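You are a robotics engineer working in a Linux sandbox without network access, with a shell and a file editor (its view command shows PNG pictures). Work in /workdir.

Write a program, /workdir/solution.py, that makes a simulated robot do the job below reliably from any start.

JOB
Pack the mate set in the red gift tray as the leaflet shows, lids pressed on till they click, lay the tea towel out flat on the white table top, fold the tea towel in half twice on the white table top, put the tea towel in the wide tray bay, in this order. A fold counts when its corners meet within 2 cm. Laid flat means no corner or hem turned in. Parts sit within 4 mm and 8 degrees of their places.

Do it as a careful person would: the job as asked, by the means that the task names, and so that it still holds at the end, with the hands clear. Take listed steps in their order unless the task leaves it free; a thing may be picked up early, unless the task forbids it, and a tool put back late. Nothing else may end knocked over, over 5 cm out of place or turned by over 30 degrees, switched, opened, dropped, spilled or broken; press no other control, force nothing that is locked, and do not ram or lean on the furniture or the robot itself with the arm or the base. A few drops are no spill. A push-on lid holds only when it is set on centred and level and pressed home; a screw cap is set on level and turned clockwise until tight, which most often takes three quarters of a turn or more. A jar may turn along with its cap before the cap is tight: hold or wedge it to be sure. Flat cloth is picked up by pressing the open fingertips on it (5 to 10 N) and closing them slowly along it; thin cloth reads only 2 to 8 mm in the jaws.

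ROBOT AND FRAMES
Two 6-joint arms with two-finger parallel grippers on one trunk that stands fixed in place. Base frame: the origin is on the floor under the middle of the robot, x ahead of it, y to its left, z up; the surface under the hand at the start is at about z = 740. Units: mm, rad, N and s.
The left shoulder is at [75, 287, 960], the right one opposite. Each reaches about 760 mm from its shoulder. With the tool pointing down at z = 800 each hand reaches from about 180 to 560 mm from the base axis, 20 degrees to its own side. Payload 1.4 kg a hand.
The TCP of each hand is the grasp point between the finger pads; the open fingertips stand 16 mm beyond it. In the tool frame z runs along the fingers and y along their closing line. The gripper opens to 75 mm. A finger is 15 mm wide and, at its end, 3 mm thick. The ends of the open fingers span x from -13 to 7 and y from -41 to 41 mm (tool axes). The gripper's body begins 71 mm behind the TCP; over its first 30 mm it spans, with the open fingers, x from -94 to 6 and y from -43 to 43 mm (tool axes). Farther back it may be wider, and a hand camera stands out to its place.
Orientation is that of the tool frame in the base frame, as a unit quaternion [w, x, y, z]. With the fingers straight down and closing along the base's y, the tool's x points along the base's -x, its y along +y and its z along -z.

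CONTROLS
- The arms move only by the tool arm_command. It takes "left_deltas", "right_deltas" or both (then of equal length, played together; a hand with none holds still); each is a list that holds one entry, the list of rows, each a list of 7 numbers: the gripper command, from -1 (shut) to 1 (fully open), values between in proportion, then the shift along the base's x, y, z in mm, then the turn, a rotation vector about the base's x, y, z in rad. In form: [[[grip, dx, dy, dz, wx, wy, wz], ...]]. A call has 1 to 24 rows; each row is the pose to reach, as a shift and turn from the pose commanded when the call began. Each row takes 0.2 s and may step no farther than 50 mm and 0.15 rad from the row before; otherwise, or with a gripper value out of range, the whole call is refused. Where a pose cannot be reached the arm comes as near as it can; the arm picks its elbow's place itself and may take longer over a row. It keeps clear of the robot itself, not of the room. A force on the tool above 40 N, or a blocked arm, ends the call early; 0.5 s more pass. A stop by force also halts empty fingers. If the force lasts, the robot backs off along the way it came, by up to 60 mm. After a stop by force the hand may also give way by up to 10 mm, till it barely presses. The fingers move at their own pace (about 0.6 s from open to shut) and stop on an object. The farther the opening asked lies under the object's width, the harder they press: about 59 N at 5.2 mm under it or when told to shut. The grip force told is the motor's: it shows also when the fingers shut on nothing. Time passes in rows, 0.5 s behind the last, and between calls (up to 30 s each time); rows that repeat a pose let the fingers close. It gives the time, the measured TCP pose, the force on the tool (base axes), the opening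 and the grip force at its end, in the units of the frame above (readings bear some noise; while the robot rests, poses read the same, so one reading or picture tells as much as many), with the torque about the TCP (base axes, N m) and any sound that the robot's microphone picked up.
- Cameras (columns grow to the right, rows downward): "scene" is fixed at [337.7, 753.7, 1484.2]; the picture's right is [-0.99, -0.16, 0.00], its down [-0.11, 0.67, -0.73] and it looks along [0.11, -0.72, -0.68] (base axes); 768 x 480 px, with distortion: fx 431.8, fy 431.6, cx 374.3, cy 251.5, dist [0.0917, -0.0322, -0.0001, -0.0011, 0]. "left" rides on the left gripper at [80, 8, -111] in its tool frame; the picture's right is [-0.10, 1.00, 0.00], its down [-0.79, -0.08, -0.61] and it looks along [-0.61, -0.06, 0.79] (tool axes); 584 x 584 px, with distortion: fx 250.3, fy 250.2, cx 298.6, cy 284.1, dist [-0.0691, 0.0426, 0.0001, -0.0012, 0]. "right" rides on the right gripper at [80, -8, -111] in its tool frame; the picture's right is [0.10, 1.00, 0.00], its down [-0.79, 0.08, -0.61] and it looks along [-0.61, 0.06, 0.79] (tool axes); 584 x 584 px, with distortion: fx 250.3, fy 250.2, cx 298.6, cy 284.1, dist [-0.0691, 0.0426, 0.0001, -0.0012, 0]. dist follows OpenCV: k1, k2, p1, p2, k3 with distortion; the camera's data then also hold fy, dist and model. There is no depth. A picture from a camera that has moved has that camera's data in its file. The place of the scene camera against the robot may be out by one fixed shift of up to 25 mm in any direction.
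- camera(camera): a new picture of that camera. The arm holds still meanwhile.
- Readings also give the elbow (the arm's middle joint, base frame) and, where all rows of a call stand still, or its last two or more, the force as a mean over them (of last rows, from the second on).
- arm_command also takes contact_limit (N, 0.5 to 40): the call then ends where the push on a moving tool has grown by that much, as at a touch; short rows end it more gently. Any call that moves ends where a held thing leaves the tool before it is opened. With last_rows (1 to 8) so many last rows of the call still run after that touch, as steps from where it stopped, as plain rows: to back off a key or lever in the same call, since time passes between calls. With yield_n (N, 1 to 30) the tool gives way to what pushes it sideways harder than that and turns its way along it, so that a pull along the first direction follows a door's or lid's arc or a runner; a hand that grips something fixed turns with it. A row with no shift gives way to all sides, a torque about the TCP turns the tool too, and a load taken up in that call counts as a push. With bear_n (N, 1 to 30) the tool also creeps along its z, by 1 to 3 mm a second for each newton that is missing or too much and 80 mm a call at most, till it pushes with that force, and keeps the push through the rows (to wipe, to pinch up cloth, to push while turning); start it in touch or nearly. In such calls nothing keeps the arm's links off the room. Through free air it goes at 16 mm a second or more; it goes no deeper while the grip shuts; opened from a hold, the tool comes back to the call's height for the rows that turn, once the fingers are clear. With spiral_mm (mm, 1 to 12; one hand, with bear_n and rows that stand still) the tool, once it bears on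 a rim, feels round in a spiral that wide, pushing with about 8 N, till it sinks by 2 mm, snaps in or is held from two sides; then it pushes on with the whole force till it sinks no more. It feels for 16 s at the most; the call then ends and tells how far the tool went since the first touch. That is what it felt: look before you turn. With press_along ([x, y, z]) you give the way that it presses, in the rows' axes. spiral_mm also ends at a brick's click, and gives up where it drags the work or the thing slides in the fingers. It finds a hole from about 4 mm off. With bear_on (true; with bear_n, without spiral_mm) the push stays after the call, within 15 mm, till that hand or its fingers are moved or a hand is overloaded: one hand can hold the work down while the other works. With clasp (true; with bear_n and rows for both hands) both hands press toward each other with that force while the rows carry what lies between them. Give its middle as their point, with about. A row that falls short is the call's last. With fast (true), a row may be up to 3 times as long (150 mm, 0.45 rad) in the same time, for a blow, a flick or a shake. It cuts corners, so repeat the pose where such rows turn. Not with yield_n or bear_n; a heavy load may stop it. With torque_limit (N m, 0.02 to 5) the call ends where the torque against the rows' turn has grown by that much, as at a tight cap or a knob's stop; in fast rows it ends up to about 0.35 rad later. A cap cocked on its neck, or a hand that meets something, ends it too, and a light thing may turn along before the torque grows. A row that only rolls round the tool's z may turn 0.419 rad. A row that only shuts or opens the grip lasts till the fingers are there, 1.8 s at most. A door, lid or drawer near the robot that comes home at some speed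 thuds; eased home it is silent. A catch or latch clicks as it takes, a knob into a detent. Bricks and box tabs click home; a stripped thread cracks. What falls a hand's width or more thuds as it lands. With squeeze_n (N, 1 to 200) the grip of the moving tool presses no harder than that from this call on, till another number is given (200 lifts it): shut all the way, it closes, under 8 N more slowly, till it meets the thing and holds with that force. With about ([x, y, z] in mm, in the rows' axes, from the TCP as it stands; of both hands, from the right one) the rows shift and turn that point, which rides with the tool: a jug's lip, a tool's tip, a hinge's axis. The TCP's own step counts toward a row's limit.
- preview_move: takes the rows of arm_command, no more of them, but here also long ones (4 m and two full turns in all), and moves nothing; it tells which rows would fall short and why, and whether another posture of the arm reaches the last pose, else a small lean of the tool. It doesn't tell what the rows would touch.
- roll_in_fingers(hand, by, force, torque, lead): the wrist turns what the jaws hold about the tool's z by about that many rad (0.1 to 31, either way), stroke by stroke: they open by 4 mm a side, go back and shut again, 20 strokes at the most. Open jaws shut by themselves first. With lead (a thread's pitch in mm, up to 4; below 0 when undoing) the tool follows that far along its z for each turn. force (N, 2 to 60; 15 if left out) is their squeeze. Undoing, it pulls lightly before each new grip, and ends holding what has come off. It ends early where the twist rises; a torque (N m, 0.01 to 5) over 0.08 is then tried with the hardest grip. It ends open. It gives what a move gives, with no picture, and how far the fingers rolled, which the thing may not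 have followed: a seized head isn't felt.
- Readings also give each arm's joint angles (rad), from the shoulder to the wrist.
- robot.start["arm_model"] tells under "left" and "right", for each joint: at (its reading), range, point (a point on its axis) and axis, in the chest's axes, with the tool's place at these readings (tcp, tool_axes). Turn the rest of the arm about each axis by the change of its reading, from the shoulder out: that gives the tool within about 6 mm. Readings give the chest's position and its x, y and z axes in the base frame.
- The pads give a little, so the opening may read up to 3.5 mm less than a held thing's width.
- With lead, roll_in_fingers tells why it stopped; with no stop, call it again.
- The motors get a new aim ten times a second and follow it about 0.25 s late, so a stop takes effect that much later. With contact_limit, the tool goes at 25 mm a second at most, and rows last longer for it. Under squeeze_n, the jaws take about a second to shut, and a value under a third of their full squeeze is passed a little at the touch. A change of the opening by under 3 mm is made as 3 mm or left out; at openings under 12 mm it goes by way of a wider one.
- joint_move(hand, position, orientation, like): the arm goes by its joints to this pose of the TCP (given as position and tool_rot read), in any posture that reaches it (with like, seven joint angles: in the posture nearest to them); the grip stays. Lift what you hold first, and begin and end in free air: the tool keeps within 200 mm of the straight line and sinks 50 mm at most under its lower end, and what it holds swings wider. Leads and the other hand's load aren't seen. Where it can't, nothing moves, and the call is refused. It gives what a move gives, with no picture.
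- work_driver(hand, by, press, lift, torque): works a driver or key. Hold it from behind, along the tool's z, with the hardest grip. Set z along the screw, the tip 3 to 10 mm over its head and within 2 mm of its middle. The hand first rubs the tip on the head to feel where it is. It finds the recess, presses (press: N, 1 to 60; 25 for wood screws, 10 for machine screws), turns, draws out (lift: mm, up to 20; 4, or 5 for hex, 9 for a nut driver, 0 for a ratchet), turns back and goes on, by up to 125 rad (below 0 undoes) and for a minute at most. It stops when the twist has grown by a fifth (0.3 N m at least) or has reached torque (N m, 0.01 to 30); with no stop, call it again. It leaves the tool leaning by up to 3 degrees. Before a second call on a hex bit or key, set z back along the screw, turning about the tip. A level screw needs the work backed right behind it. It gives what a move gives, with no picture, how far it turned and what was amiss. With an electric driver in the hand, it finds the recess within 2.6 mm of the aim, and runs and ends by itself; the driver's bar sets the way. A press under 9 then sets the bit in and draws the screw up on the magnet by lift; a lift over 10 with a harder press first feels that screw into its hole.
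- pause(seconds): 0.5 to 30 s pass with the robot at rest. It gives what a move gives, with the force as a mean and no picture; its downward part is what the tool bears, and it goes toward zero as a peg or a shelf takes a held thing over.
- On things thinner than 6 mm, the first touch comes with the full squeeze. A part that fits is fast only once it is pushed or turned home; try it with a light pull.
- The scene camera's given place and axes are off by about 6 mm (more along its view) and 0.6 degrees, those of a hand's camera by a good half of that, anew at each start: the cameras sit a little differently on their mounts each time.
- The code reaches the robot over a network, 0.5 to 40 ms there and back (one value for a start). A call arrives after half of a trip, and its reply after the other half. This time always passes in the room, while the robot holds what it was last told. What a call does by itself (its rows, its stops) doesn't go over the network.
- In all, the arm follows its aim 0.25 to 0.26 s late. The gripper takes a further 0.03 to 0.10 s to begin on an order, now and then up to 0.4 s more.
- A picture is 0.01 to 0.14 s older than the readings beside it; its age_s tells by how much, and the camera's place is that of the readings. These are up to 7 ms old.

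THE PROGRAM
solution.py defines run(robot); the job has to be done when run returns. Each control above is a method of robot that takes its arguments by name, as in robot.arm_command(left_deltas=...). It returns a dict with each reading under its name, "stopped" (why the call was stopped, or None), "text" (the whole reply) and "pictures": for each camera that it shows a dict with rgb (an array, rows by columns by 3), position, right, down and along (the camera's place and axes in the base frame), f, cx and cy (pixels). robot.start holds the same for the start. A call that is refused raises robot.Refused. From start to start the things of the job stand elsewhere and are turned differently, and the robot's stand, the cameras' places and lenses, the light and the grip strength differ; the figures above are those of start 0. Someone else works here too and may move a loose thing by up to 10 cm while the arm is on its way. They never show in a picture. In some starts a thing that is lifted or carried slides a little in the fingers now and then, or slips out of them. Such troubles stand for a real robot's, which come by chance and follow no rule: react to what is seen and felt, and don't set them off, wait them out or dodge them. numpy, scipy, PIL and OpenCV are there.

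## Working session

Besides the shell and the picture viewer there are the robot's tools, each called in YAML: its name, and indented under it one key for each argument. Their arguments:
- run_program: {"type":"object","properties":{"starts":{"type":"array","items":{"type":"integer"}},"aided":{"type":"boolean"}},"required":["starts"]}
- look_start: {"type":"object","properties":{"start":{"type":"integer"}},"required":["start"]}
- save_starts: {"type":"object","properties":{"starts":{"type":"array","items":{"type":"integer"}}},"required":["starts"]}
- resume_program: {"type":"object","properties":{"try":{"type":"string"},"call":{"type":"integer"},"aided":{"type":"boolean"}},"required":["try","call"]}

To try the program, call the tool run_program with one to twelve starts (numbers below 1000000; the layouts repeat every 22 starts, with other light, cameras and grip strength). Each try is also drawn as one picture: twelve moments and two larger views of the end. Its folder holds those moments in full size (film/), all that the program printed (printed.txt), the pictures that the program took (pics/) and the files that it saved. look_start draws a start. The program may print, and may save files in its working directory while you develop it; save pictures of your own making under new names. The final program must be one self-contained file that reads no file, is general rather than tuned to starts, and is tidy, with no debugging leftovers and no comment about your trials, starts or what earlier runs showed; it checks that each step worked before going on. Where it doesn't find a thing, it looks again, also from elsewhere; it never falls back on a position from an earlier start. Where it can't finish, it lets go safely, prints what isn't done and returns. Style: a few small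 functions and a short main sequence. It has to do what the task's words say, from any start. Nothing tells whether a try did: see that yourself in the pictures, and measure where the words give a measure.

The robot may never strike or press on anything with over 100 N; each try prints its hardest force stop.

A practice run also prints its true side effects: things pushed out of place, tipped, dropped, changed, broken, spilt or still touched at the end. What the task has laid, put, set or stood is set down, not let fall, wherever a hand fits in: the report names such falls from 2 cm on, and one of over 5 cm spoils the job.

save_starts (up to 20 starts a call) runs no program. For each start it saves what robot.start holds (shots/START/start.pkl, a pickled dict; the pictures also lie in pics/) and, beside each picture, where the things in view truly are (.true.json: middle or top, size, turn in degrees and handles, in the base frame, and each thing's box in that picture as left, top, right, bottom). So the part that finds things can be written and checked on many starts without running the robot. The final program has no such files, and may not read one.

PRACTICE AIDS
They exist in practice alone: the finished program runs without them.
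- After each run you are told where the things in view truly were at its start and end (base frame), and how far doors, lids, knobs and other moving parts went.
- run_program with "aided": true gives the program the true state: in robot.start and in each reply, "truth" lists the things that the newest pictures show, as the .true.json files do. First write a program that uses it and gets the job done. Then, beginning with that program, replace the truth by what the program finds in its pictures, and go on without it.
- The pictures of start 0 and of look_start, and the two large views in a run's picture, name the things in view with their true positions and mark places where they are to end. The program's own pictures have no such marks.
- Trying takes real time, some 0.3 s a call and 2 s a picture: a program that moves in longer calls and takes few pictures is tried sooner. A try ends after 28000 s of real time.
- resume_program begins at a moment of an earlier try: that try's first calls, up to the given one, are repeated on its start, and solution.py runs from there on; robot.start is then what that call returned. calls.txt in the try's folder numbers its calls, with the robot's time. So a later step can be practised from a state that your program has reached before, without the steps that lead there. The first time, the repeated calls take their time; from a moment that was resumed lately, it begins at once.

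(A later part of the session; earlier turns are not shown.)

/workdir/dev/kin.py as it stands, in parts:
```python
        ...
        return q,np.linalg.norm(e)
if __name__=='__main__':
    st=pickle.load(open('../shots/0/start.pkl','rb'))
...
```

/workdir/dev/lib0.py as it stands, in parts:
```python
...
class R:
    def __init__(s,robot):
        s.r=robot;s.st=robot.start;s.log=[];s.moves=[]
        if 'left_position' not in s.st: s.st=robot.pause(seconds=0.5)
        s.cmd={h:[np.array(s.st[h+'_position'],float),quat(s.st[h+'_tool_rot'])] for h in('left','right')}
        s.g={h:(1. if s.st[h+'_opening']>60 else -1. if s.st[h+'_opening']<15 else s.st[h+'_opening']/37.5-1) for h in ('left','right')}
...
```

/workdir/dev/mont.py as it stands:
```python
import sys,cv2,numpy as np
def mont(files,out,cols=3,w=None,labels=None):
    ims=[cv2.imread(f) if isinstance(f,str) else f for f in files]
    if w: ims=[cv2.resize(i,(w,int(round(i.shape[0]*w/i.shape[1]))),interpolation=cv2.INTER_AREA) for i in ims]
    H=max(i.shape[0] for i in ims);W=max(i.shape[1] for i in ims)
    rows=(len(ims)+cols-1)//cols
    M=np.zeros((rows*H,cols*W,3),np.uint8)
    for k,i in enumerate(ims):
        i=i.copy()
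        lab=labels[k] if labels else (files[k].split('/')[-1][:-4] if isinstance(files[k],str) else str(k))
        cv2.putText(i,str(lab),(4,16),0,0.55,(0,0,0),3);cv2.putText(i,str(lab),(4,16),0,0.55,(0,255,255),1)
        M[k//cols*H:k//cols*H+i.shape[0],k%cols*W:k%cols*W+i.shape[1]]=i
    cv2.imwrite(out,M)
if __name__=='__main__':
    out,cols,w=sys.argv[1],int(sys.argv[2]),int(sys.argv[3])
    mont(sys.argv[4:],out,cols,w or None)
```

run_program:
  starts: [3,6,17]
  aided: true

```text
start 3: the program ran to its end; ended at 77 s after 99 calls; force stops 0; side effects: none; picture: runs/005_start3/film.png
truly, at the start (base frame, mm): green yerba tin middle [656.0, -364.0, 787.0], turned 65.0 degrees; pink sugar tin middle [577.0, -576.0, 789.0], turned 74.0 degrees; orange coffee tin middle [618.0, -161.0, 787.0], turned 132.0 degrees; wooden mate cup middle [600.0, -465.0, 785.0], turned -90.0 degrees; steel drinking straw middle [517.0, -510.0, 770.0], turned -90.0 degrees; green tin lid middle [518.0, -215.0, 754.0], turned -90.0 degrees; pink tin lid middle [518.0, -295.0, 754.0], turned -90.0 degrees; orange tin lid middle [518.0, -375.0, 754.0], turned -90.0 degrees; tea towel middle [360.0, 95.0, 769.0], its own corners [[335.0, 73.0, 741.0], [496.0, 90.0, 741.0], [413.0, 27.0, 782.0], [222.0, 47.0, 741.0]], 17% lying open; white table top top [520.0, -90.0, 740.0], turned -90.0 degrees; wide tray bay top [310.0, -301.0, 745.0], turned -90.0 degrees; red gift tray middle [310.0, -390.0, 757.0], turned -90.0 degrees; mate set board middle [560.0, -390.0, 758.0], turned -90.0 degrees
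truly, at the end (base frame, mm): green yerba tin middle [656.0, -364.0, 787.0], turned 65.0 degrees; pink sugar tin middle [577.0, -576.0, 789.0], turned 74.0 degrees; orange coffee tin middle [618.0, -161.0, 787.0], turned 132.0 degrees; wooden mate cup middle [600.0, -465.0, 785.0], turned -90.0 degrees; steel drinking straw middle [517.0, -510.0, 770.0], turned -90.0 degrees; green tin lid middle [518.0, -215.0, 754.0], turned -90.0 degrees; pink tin lid middle [518.0, -295.0, 754.0], turned -90.0 degrees; orange tin lid middle [518.0, -375.0, 754.0], turned -90.0 degrees; tea towel middle [360.0, 95.0, 769.0], its own corners [[335.0, 73.0, 741.0], [496.0, 90.0, 741.0], [413.0, 27.0, 782.0], [222.0, 47.0, 741.0]], 17% lying open; white table top top [520.0, -90.0, 740.0], turned -90.0 degrees; wide tray bay top [310.0, -301.0, 745.0], turned -90.0 degrees; red gift tray middle [310.0, -390.0, 757.0], turned -90.0 degrees; mate set leaflet middle [782.0, -24.0, 873.0], turned -88.0 degrees; mate set board middle [560.0, -390.0, 758.0], turned -90.0 degrees
13, 27, 782], [222, 47, 741]], 0.17, {'top_z': 825.0})
pic 23 right None ([[335, 73, 741], [496, 90, 741], [413, 27, 782], [222, 47, 741]], 0.17, {'top_z': 825.0})
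pic 24 right None ([[335, 73, 741], [496, 90, 741], [413, 27, 782], [222, 47, 741]], 0.17, {'top_z': 825.0})
pic 25 right None ([[335, 73, 741], [496, 90, 741], [413, 27, 782], [222, 47, 741]], 0.17, {'top_z': 825.0})
pic 26 right None ([[335, 73, 741], [496, 90, 741], [413, 27, 782], [222, 47, 741]], 0.17, {'top_z': 825.0})
pic 27 right None ([[335, 73, 741], [496, 90, 741], [413, 27, 782], [222, 47, 741]], 0.17, {'top_z': 825.0})
pic 28 right None ([[335, 73, 741], [496, 90, 741], [413, 27, 782], [222, 47, 741]], 0.17, {'top_z': 825.0})
right t=52.6 (2.2s sim, 1.2s real) cmd [ 250. -560.  930.] err [ 3.3 -2.9 -3. ] rot [-0.1 -0.7 -0. ] F [1.4, -0.9, -0.1] op 74.9 
pic 29 left None ([[335, 73, 741], [496, 90, 741], [413, 27, 782], [222, 47, 741]], 0.17, {'top_z': 825.0})
pic 30 left None ([[335, 73, 741], [496, 90, 741], [413, 27, 782], [222, 47, 741]], 0.17, {'top_z': 825.0})
pic 31 left None ([[335, 73, 741], [496, 90, 741], [413, 27, 782], [222, 47, 741]], 0.17, {'top_z': 825.0})
pic 32 left None ([[335, 73, 741], [496, 90, 741], [413, 27, 782], [222, 47, 741]], 0.17, {'top_z': 825.0})
pic 33 left None ([[335, 73, 741], [496, 90, 741], [413, 27, 782], [222, 47, 741]], 0.17, {'top_z': 825.0})
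pic 34 left None ([[335, 73, 741], [496, 90, 741], [413, 27, 782], [222, 47, 741]], 0.17, {'top_z': 825.0})
pic 35 left None ([[335, 73, 741], [496, 90, 741], [413, 27, 782], [222, 47, 741]], 0.17, {'top_z': 825.0})
pic 36 left None ([[335, 73, 741], [496, 90, 741], [413, 27, 782], [222, 47, 741]], 0.17, {'top_z': 825.0})
pic 37 left None ([[335, 73, 741], [496, 90, 741], [413, 27, 782], [222, 47, 741]], 0.17, {'top_z': 825.0})
pic 38 left None ([[335, 73, 741], [496, 90, 741], [413, 27, 782], [222, 47, 741]], 0.17, {'top_z': 825.0})
pic 39 left None ([[335, 73, 741], [496, 90, 741], [413, 27, 782], [222, 47, 741]], 0.17, {'top_z': 825.0})
pic 40 left None ([[335, 73, 741], [496, 90, 741], [413, 27, 782], [222, 47, 741]], 0.17, {'top_z': 825.0})
left t=75.5 (2.0s sim, 1.1s real) cmd [ 420.  100. 1000.] err [-1.7 -5.2 -0.8] rot [ 0.2  0.7 -1.2] F [2.8, -2.8, 1.9] op 74.9 
left t=76.8 (1.3s sim, 0.7s real) cmd [ 540.   30. 1000.] err [-4.8 -3.5  3.6] rot [-0.7 -0.2 -0.3] F [-4.5, 2.8, -1.7] op 74.9 
pic 41 left None ([[335, 73, 741], [496, 90, 741], [413, 27, 782], [222, 47, 741]], 0.17, {'top_z': 825.0})

start 6: the program ran to its end; ended at 79 s after 99 calls; force stops 0; side effects: none; picture: runs/005_start6/film.png
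truly, at the start (base frame, mm): green yerba tin middle [600.0, -245.0, 789.0], turned -90.0 degrees; pink sugar tin middle [632.0, -364.0, 789.0], turned 147.0 degrees; orange coffee tin middle [600.0, -165.0, 789.0], turned -90.0 degrees; wooden mate cup middle [637.0, -480.0, 785.0], turned -118.0 degrees; steel drinking straw middle [518.0, -459.0, 770.0], turned -90.0 degrees; green tin lid middle [518.0, -165.0, 754.0], turned -90.0 degrees; pink tin lid middle [518.0, -245.0, 754.0], turned -90.0 degrees; orange tin lid middle [518.0, -325.0, 754.0], turned -90.0 degrees; tea towel middle [408.0, 182.0, 765.0], its own corners [[392.0, 166.0, 741.0], [545.0, 198.0, 741.0], [468.0, 118.0, 756.0], [273.0, 133.0, 741.0]], 18% lying open; white table top top [520.0, -40.0, 740.0], turned -90.0 degrees; wide tray bay top [310.0, -251.0, 745.0], turned -90.0 degrees; red gift tray middle [310.0, -340.0, 757.0], turned -90.0 degrees; mate set board middle [560.0, -340.0, 758.0], turned -90.0 degrees
truly, at the end (base frame, mm): green yerba tin middle [600.0, -245.0, 789.0], turned -90.0 degrees; pink sugar tin middle [632.0, -364.0, 789.0], turned 147.0 degrees; orange coffee tin middle [600.0, -165.0, 789.0], turned -90.0 degrees; wooden mate cup middle [637.0, -480.0, 785.0], turned -118.0 degrees; steel drinking straw middle [518.0, -459.0, 770.0], turned -90.0 degrees; green tin lid middle [518.0, -165.0, 754.0], turned -90.0 degrees; pink tin lid middle [518.0, -245.0, 754.0], turned -90.0 degrees; orange tin lid middle [518.0, -325.0, 754.0], turned -90.0 degrees; tea towel middle [408.0, 182.0, 765.0], its own corners [[392.0, 166.0, 741.0], [545.0, 198.0, 741.0], [468.0, 118.0, 756.0], [273.0, 133.0, 741.0]], 18% lying open; white table top top [520.0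, -40.0, 740.0], turned -90.0 degrees; wide tray bay top [310.0, -251.0, 745.0], turned -90.0 degrees; red gift tray middle [310.0, -340.0, 757.0], turned -90.0 degrees; mate set leaflet middle [736.0, 158.0, 873.0], turned -106.0 degrees; mate set board middle [560.0, -340.0, 758.0], turned -90.0 degrees
([[392, 166, 741], [545, 198, 741], [468, 118, 756], [273, 133, 741]], 0.18, {'top_z': 819.0})
pic 24 right None ([[392, 166, 741], [545, 198, 741], [468, 118, 756], [273, 133, 741]], 0.18, {'top_z': 819.0})
pic 25 right None ([[392, 166, 741], [545, 198, 741], [468, 118, 756], [273, 133, 741]], 0.18, {'top_z': 819.0})
pic 26 right None ([[392, 166, 741], [545, 198, 741], [468, 118, 756], [273, 133, 741]], 0.18, {'top_z': 819.0})
pic 27 right None ([[392, 166, 741], [545, 198, 741], [468, 118, 756], [273, 133, 741]], 0.18, {'top_z': 819.0})
pic 28 right None ([[392, 166, 741], [545, 198, 741], [468, 118, 756], [273, 133, 741]], 0.18, {'top_z': 819.0})
right t=52.9 (2.0s sim, 1.0s real) cmd [ 250. -560.  930.] err [0.  2.  0.1] rot [-0.3  0.1 -0. ] F [-0.4, 0.5, -1.1] op 75.0 
pic 29 left None ([[392, 166, 741], [545, 198, 741], [468, 118, 756], [273, 133, 741]], 0.18, {'top_z': 819.0})
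pic 30 left None ([[392, 166, 741], [545, 198, 741], [468, 118, 756], [273, 133, 741]], 0.18, {'top_z': 819.0})
pic 31 left None ([[392, 166, 741], [545, 198, 741], [468, 118, 756], [273, 133, 741]], 0.18, {'top_z': 819.0})
pic 32 left None ([[392, 166, 741], [545, 198, 741], [468, 118, 756], [273, 133, 741]], 0.18, {'top_z': 819.0})
pic 33 left None ([[392, 166, 741], [545, 198, 741], [468, 118, 756], [273, 133, 741]], 0.18, {'top_z': 819.0})
pic 34 left None ([[392, 166, 741], [545, 198, 741], [468, 118, 756], [273, 133, 741]], 0.18, {'top_z': 819.0})
pic 35 left None ([[392, 166, 741], [545, 198, 741], [468, 118, 756], [273, 133, 741]], 0.18, {'top_z': 819.0})
pic 36 left None ([[392, 166, 741], [545, 198, 741], [468, 118, 756], [273, 133, 741]], 0.18, {'top_z': 819.0})
pic 37 left None ([[392, 166, 741], [545, 198, 741], [468, 118, 756], [273, 133, 741]], 0.18, {'top_z': 819.0})
pic 38 left None ([[392, 166, 741], [545, 198, 741], [468, 118, 756], [273, 133, 741]], 0.18, {'top_z': 819.0})
pic 39 left None ([[392, 166, 741], [545, 198, 741], [468, 118, 756], [273, 133, 741]], 0.18, {'top_z': 819.0})
pic 40 left None ([[392, 166, 741], [545, 198, 741], [468, 118, 756], [273, 133, 741]], 0.18, {'top_z': 819.0})
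left t=77.3 (1.9s sim, 1.1s real) cmd [ 420.  100. 1000.] err [ 1.8 -3.  -1.8] rot [ 0.5  0.6 -0.7] F [3.0, -2.3, 2.1] op 75.0 
left t=78.6 (1.3s sim, 0.8s real) cmd [ 540.   30. 1000.] err [-2.5 -2.7  2.4] rot [-0.8  0.1 -0.1] F [-4.5, 3.4, -2.5] op 75.0 
pic 41 left None ([[392, 166, 741], [545, 198, 741], [468, 118, 756], [273, 133, 741]], 0.18, {'top_z': 819.0})

start 17: the program ran to its end; ended at 79 s after 99 calls; force stops 0; side effects: none; picture: runs/005_start17/film.png
truly, at the start (base frame, mm): green yerba tin middle [600.0, -295.0, 789.0], turned -90.0 degrees; pink sugar tin middle [600.0, -375.0, 789.0], turned -90.0 degrees; orange coffee tin middle [637.0, -181.0, 789.0], turned 86.0 degrees; wooden mate cup middle [632.0, -545.0, 785.0], turned 55.0 degrees; steel drinking straw middle [517.0, -509.0, 770.0], turned -90.0 degrees; green tin lid middle [518.0, -215.0, 754.0], turned -90.0 degrees; pink tin lid middle [518.0, -295.0, 754.0], turned -90.0 degrees; orange tin lid middle [518.0, -375.0, 754.0], turned -90.0 degrees; tea towel middle [343.0, 123.0, 765.0], its own corners [[323.0, 103.0, 741.0], [481.0, 156.0, 741.0], [406.0, 61.0, 746.0], [201.0, 79.0, 741.0]], 18% lying open; white table top top [520.0, -90.0, 740.0], turned -90.0 degrees; wide tray bay top [310.0, -301.0, 745.0], turned -90.0 degrees; red gift tray middle [310.0, -390.0, 757.0], turned -90.0 degrees; mate set board middle [560.0, -390.0, 758.0], turned -90.0 degrees
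truly, at the end (base frame, mm): green yerba tin middle [600.0, -295.0, 789.0], turned -90.0 degrees; pink sugar tin middle [600.0, -375.0, 789.0], turned -90.0 degrees; orange coffee tin middle [637.0, -181.0, 789.0], turned 86.0 degrees; wooden mate cup middle [632.0, -545.0, 785.0], turned 55.0 degrees; steel drinking straw middle [517.0, -509.0, 770.0], turned -90.0 degrees; green tin lid middle [518.0, -215.0, 754.0], turned -90.0 degrees; pink tin lid middle [518.0, -295.0, 754.0], turned -90.0 degrees; orange tin lid middle [518.0, -375.0, 754.0], turned -90.0 degrees; tea towel middle [343.0, 123.0, 765.0], its own corners [[323.0, 103.0, 741.0], [481.0, 156.0, 741.0], [406.0, 61.0, 746.0], [201.0, 79.0, 741.0]], 18% lying open; white table top top [520.0, -90.0, 740.0], turned -90.0 degrees; wide tray bay top [310.0, -301.0, 745.0], turned -90.0 degrees; red gift tray middle [310.0, -390.0, 757.0], turned -90.0 degrees; mate set leaflet middle [780.0, 10.0, 873.0], turned -90.0 degrees; mate set board middle [560.0, -390.0, 758.0], turned -90.0 degrees
'top_z': 823.0})
pic 23 right None ([[323, 103, 741], [481, 156, 741], [406, 61, 746], [201, 79, 741]], 0.18, {'top_z': 823.0})
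pic 24 right None ([[323, 103, 741], [481, 156, 741], [406, 61, 746], [201, 79, 741]], 0.18, {'top_z': 823.0})
pic 25 right None ([[323, 103, 741], [481, 156, 741], [406, 61, 746], [201, 79, 741]], 0.18, {'top_z': 823.0})
pic 26 right None ([[323, 103, 741], [481, 156, 741], [406, 61, 746], [201, 79, 741]], 0.18, {'top_z': 823.0})
pic 27 right None ([[323, 103, 741], [481, 156, 741], [406, 61, 746], [201, 79, 741]], 0.18, {'top_z': 823.0})
pic 28 right None ([[323, 103, 741], [481, 156, 741], [406, 61, 746], [201, 79, 741]], 0.18, {'top_z': 823.0})
right t=58.3 (2.2s sim, 1.1s real) cmd [ 250. -560.  930.] err [ 4.  -1.9 -2.3] rot [-0.2 -0.6 -0.4] F [1.0, -0.5, -0.4] op 75.0 
pic 29 left None ([[323, 103, 741], [481, 156, 741], [406, 61, 746], [201, 79, 741]], 0.18, {'top_z': 823.0})
pic 30 left None ([[323, 103, 741], [481, 156, 741], [406, 61, 746], [201, 79, 741]], 0.18, {'top_z': 823.0})
pic 31 left None ([[323, 103, 741], [481, 156, 741], [406, 61, 746], [201, 79, 741]], 0.18, {'top_z': 823.0})
pic 32 left None ([[323, 103, 741], [481, 156, 741], [406, 61, 746], [201, 79, 741]], 0.18, {'top_z': 823.0})
pic 33 left None ([[323, 103, 741], [481, 156, 741], [406, 61, 746], [201, 79, 741]], 0.18, {'top_z': 823.0})
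pic 34 left None ([[323, 103, 741], [481, 156, 741], [406, 61, 746], [201, 79, 741]], 0.18, {'top_z': 823.0})
pic 35 left None ([[323, 103, 741], [481, 156, 741], [406, 61, 746], [201, 79, 741]], 0.18, {'top_z': 823.0})
pic 36 left None ([[323, 103, 741], [481, 156, 741], [406, 61, 746], [201, 79, 741]], 0.18, {'top_z': 823.0})
pic 37 left None ([[323, 103, 741], [481, 156, 741], [406, 61, 746], [201, 79, 741]], 0.18, {'top_z': 823.0})
pic 38 left None ([[323, 103, 741], [481, 156, 741], [406, 61, 746], [201, 79, 741]], 0.18, {'top_z': 823.0})
pic 39 left None ([[323, 103, 741], [481, 156, 741], [406, 61, 746], [201, 79, 741]], 0.18, {'top_z': 823.0})
pic 40 left None ([[323, 103, 741], [481, 156, 741], [406, 61, 746], [201, 79, 741]], 0.18, {'top_z': 823.0})
left t=78.0 (1.4s sim, 0.8s real) cmd [ 420.  100. 1000.] err [-0.2 -3.4 -2.7] rot [-0.1  0.8 -0.1] F [2.9, -2.3, 0.9] op 75.0 
left t=79.3 (1.3s sim, 0.7s real) cmd [ 540.   30. 1000.] err [-2.9 -2.7  4.1] rot [-0.8 -0.2 -0.3] F [-5.4, 3.1, -3.0] op 75.0 
pic 41 left None ([[323, 103, 741], [481, 156, 741], [406, 61, 746], [201, 79, 741]], 0.18, {'top_z': 823.0})
```

```bash
cd /workdir; ls -d runs/*; d=$(ls -d runs/* | tail -1); echo $d; ls $d/pics/*.png | wc -l;  python3 dev/mont.py v/a.png 7 280 $(ls $d/pics/*.png | tail -n +4)
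```

```text
runs/003_start0
runs/004_start0
runs/005_start17
runs/005_start3
runs/005_start6
runs/005_start6
45
```

View /workdir/v/a.png

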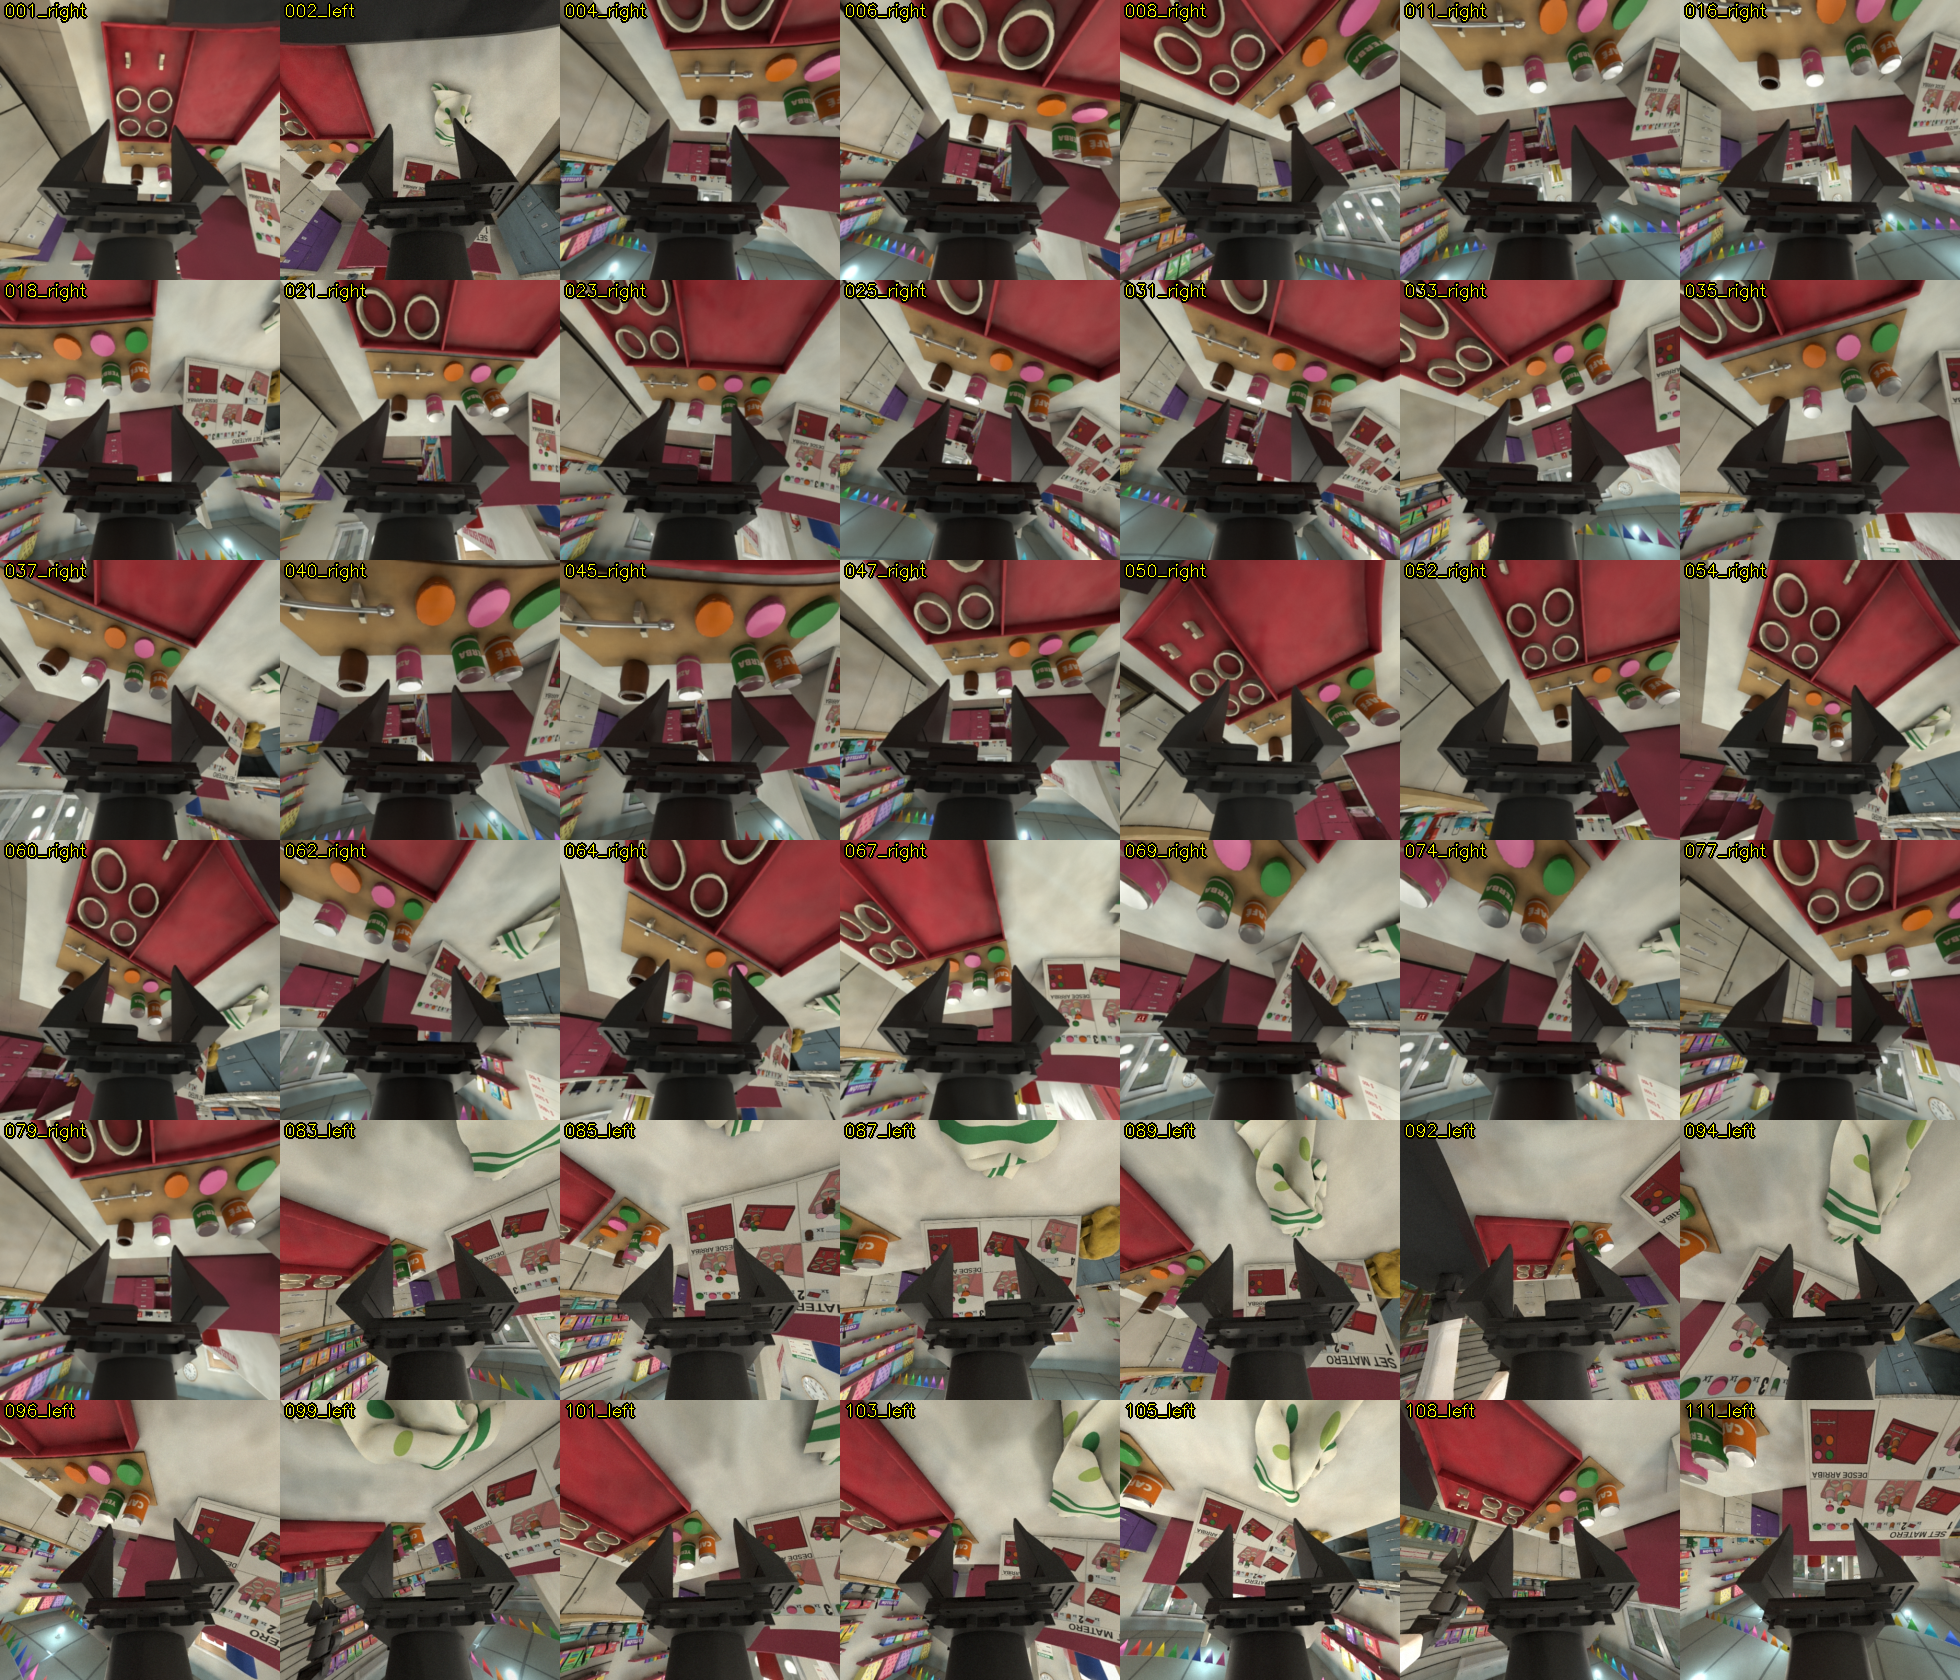

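```bash
cd /workdir/dev; cat > vis.py <<'E'
from lib0 import *
from mont import mont
class Cam:
    def __init__(s,p):
        s.rgb=p['rgb'];s.C=np.array(p['position'],float)
        u,_,v=np.linalg.svd(np.array([p['right'],p['down'],p['along']],float).T);s.R=u@v
        s.f=np.array([p['f'],p['fy']]);s.c=np.array([p['cx'],p['cy']]);s.k=np.array(p['dist'],float)
        s.K=np.array([[s.f[0],0,s.c[0]],[0,s.f[1],s.c[1]],[0,0,1]])
    def proj(s,P,R=None,C=None):
        X=(np.asarray(P,float)-(s.C if C is None else C))@(s.R if R is None else R)
        z=np.maximum(X[...,2],1e-3);x=X[...,0]/z;y=X[...,1]/z;r2=np.minimum(x*x+y*y,4);k1,k2,p1,p2,_=s.k
        d=1+k1*r2+k2*r2*r2
        return np.stack([x*d+2*p1*x*y+p2*(r2+2*x*x),y*d+p1*(r2+2*y*y)+2*p2*x*y],-1)*s.f+s.c
    def ray(s,uv):
        n=cv2.undistortPointsIter(np.asarray(uv,float).reshape(-1,1,2),s.K,s.k,None,None,(3,30,1e-6)).reshape(-1,2)
        return np.c_[n,np.ones(len(n))]@s.R.T
    def onz(s,uv,z):
        d=s.ray(uv);return s.C+d*((z-s.C[2])/d[:,2])[:,None]
    def ortho(s,x0,x1,y0,y1,z,res=1.):
        X,Y=np.meshgrid(np.arange(x1,x0,-res),np.arange(y1,y0,-res),indexing='ij')
        uv=s.proj(np.dstack([X,Y,np.full(X.shape,z)])).astype(np.float32)
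        return cv2.remap(s.rgb,uv[...,0],uv[...,1],cv2.INTER_CUBIC)
def circ(c,r,z,n=48):
    a=np.linspace(0,2*np.pi,n,endpoint=False);return np.c_[c[0]+r*np.cos(a),c[1]+r*np.sin(a),np.full(n,z)]
def seg(a,b,n=20): return np.linspace(a,b,n)
def rect(c,hx,hy,z,n=20):
    P=[[c[0]+i*hx,c[1]+j*hy,z] for i,j in((-1,-1),(1,-1),(1,1),(-1,1))]
    return np.vstack([seg(P[i],P[(i+1)%4],n) for i in range(4)])
def draw(cam,sets,sc=2,col=(0,255,255),im=None):
    if im is None: im=cv2.resize(cam.rgb[...,::-1],None,fx=sc,fy=sc,interpolation=cv2.INTER_CUBIC)
    for P in sets:
        for u in (cam.proj(P)+.5)*sc-.5:
            if abs(u).max()<5000:cv2.circle(im,(int(u[0]*16),int(u[1]*16)),16,col,-1,cv2.LINE_AA,4)
    return im
def th(e,n): return next((t for t in e['truth'] if t['name']==n),None)
E
cat > t1.py <<'E'
from vis import *
ims=[]
for run,idx in(('005_start6',(0,20,4)),('005_start3',(0,4,8))):
  L=pickle.load(open(f'../runs/{run}/log.pkl','rb'))
  for i in idx:
    e=L[i];c=Cam(e['pic']);t=th(e,'red gift tray')['centre']
    S=[rect(t,150,212.5,775)]+[circ(q['centre'],28,q['foot_top_z'][1]) for q in e['truth'] if 'tin' in q['name']]
    ims.append(draw(c,S,1.1)[:450])
mont(ims,'../v/a.png',3)
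L=pickle.load(open(f'../runs/005_start6/log.pkl','rb'))
cv2.imwrite('../v/b.png',cv2.resize(L[-1]['pic']['rgb'][:240,220:540,::-1][::-1,::-1],None,fx=4,fy=4,interpolation=cv2.INTER_CUBIC))
E
python3 t1.py
```

```text
(no output)
```

View /workdir/v/a.png

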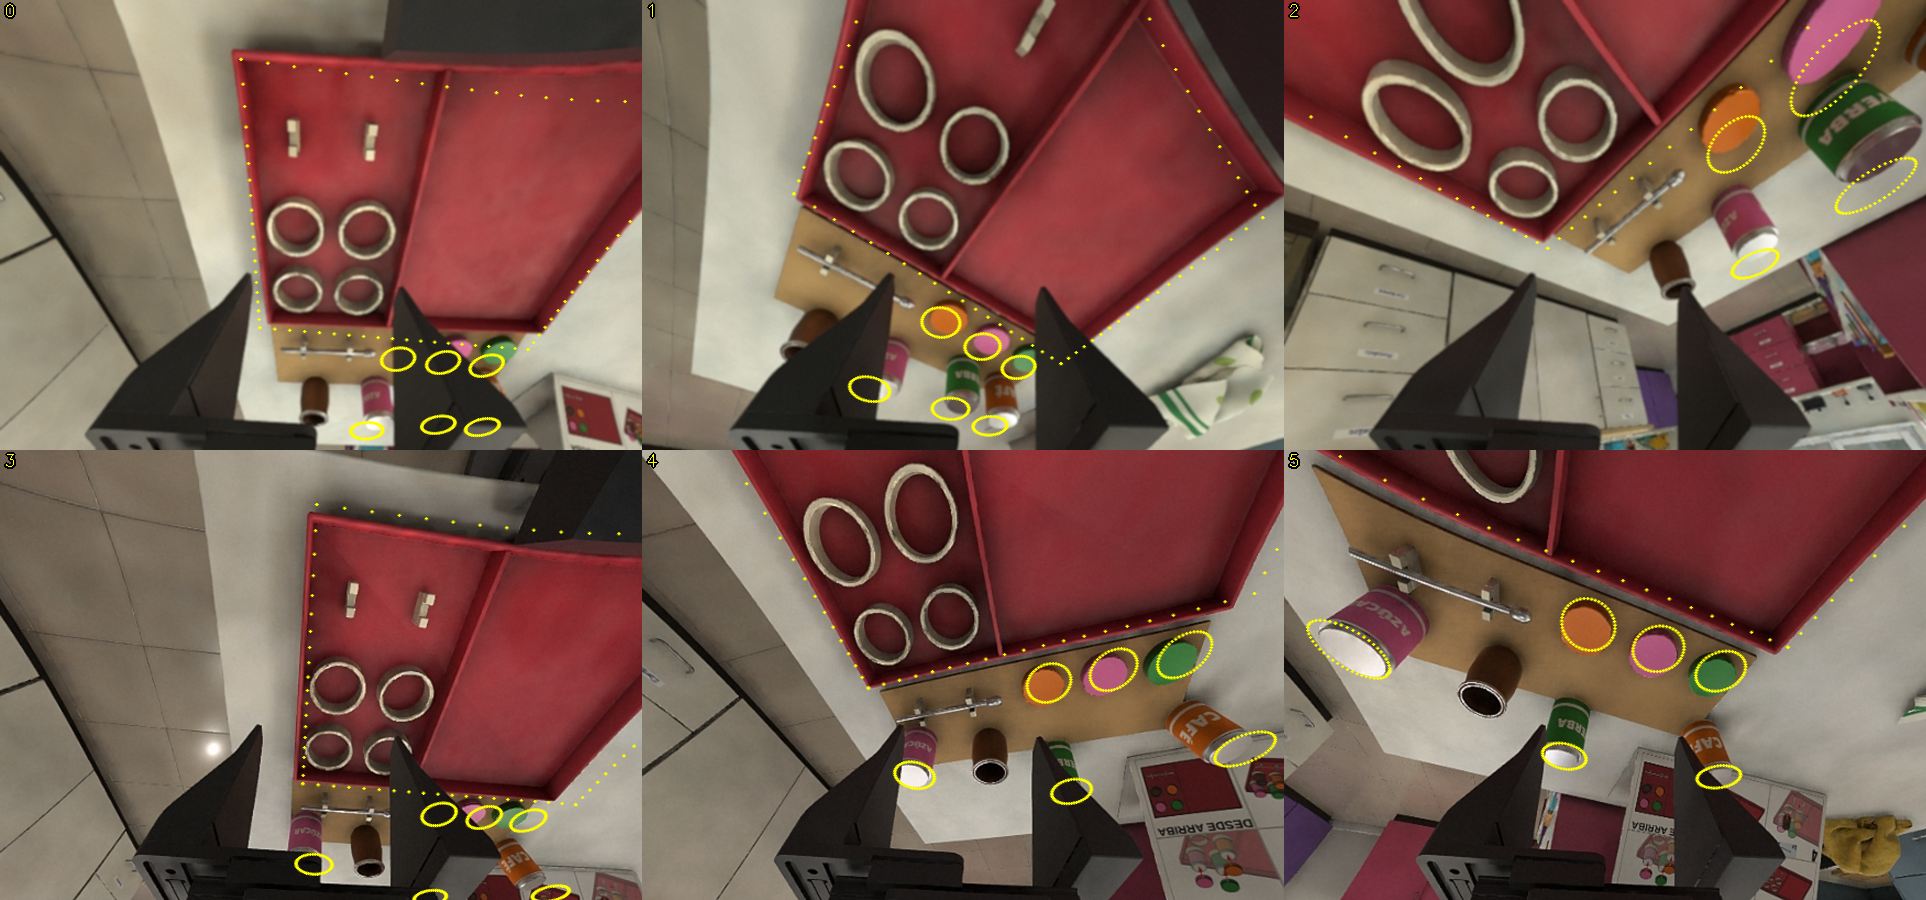

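View /workdir/v/b.png

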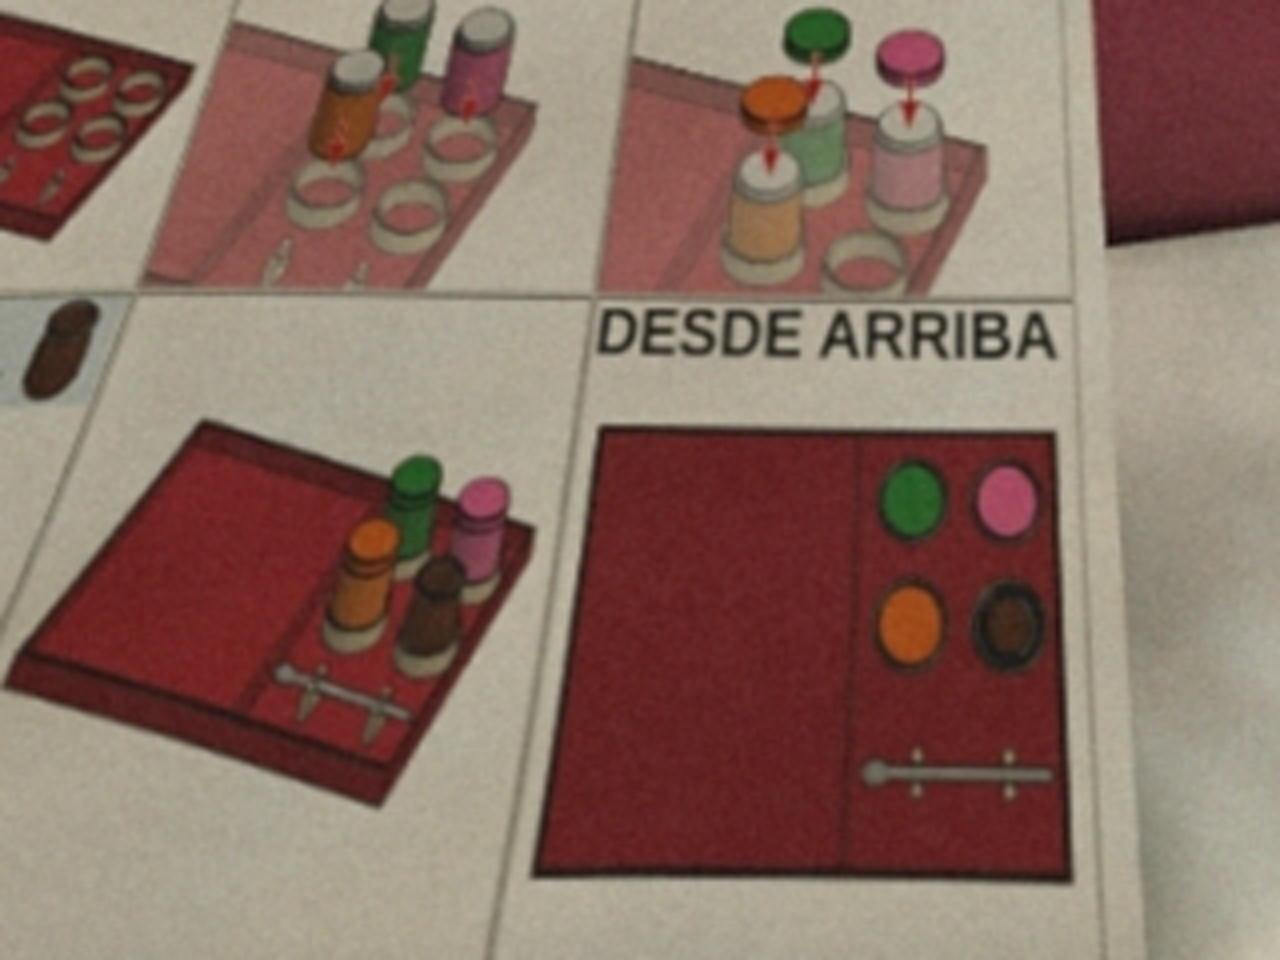

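```bash
cd /workdir/dev; cat > fit1.py <<'E'
from vis import *
from scipy.ndimage import map_coordinates
from scipy.optimize import least_squares
def rv(w): return cv2.Rodrigues(np.asarray(w,float))[0]
def samp(im,uv): 
    return map_coordinates(im,[uv[...,1],uv[...,0]],order=1,mode='nearest')
def vis_ok(uv):
    u,v=uv[...,0],uv[...,1]
    return (u>4)&(u<579)&(v>4)&(v<np.where((u>95)&(u<480),np.minimum(370,235+np.minimum(np.abs(u-228),np.abs(u-365))*1.0),420))
def chans(rgb):
    f=cv2.GaussianBlur(rgb.astype(np.float32),(0,0),0.8)+4
    r,g,b=f[...,0],f[...,1],f[...,2]
    return dict(red=np.log(r/g),G=g/100,col=np.log(f.max(2)/f.min(2)),rb=np.log(r/b),gb=np.log(g/b))
def coarse(c,e):
    h=e['cam'];tcp=np.array(e['st'][h+'_position']);t=np.array(th(e,'red gift tray')['centre'] if th(e,'red gift tray') else e['tray'])
    ch=chans(c.rgb);red=((ch['red']>0.65)&(ch['gb']>-0.45)&(ch['gb']<0.25)).astype(np.float32)
    red=cv2.GaussianBlur(red,(0,0),3)
    P=[rect(t,140,202,770,40),rect(t,162,225,755,40)];W=[np.ones(160),-np.ones(160)]
    P=np.vstack(P);W=np.concatenate(W)
    best=None
    g=np.radians(np.arange(-9,9.1,1.5))
    for a in g:
      for b in g:
        for d in g:
            Q=rv([a,b,d]);uv=c.proj(P,Q@c.R,tcp+Q@(c.C-tcp));ok=vis_ok(uv)
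            s=((samp(red,uv)-.5)*W)[ok].sum()
            if best is None or s>best[0]:best=(s,Q)
    Q=best[1];c.R=Q@c.R;c.C=tcp+Q@(c.C-tcp)
if __name__=='__main__':
    ims=[]
    for run,idx in(('005_start6',(0,18,20)),('005_start3',(0,4))):
      L=pickle.load(open(f'../runs/{run}/log.pkl','rb'))
      for i in idx:
        e=L[i];c=Cam(e['pic']);t=np.array(th(e,'red gift tray')['centre']);coarse(c,e)
        im=c.ortho(t[0]-170,t[0]+170,t[1]-230,t[1]+30,765,0.5)[...,::-1].copy()
        for k in range(-150,151,50):cv2.line(im,(0,(170-k)*2),(20,(170-k)*2),(255,255,0));cv2.putText(im,str(k),(22,(170-k)*2),0,.4,(255,255,0))
        for k in range(-200,1,50):cv2.line(im,((30-k)*2,0),((30-k)*2,700),(255,255,0));cv2.putText(im,str(k),((30-k)*2,30),0,.4,(255,255,0))
        ims.append(im)
    mont(ims[:3],'../v/a.png',3)
E
python3 fit1.py
```

```text
(no output)
```

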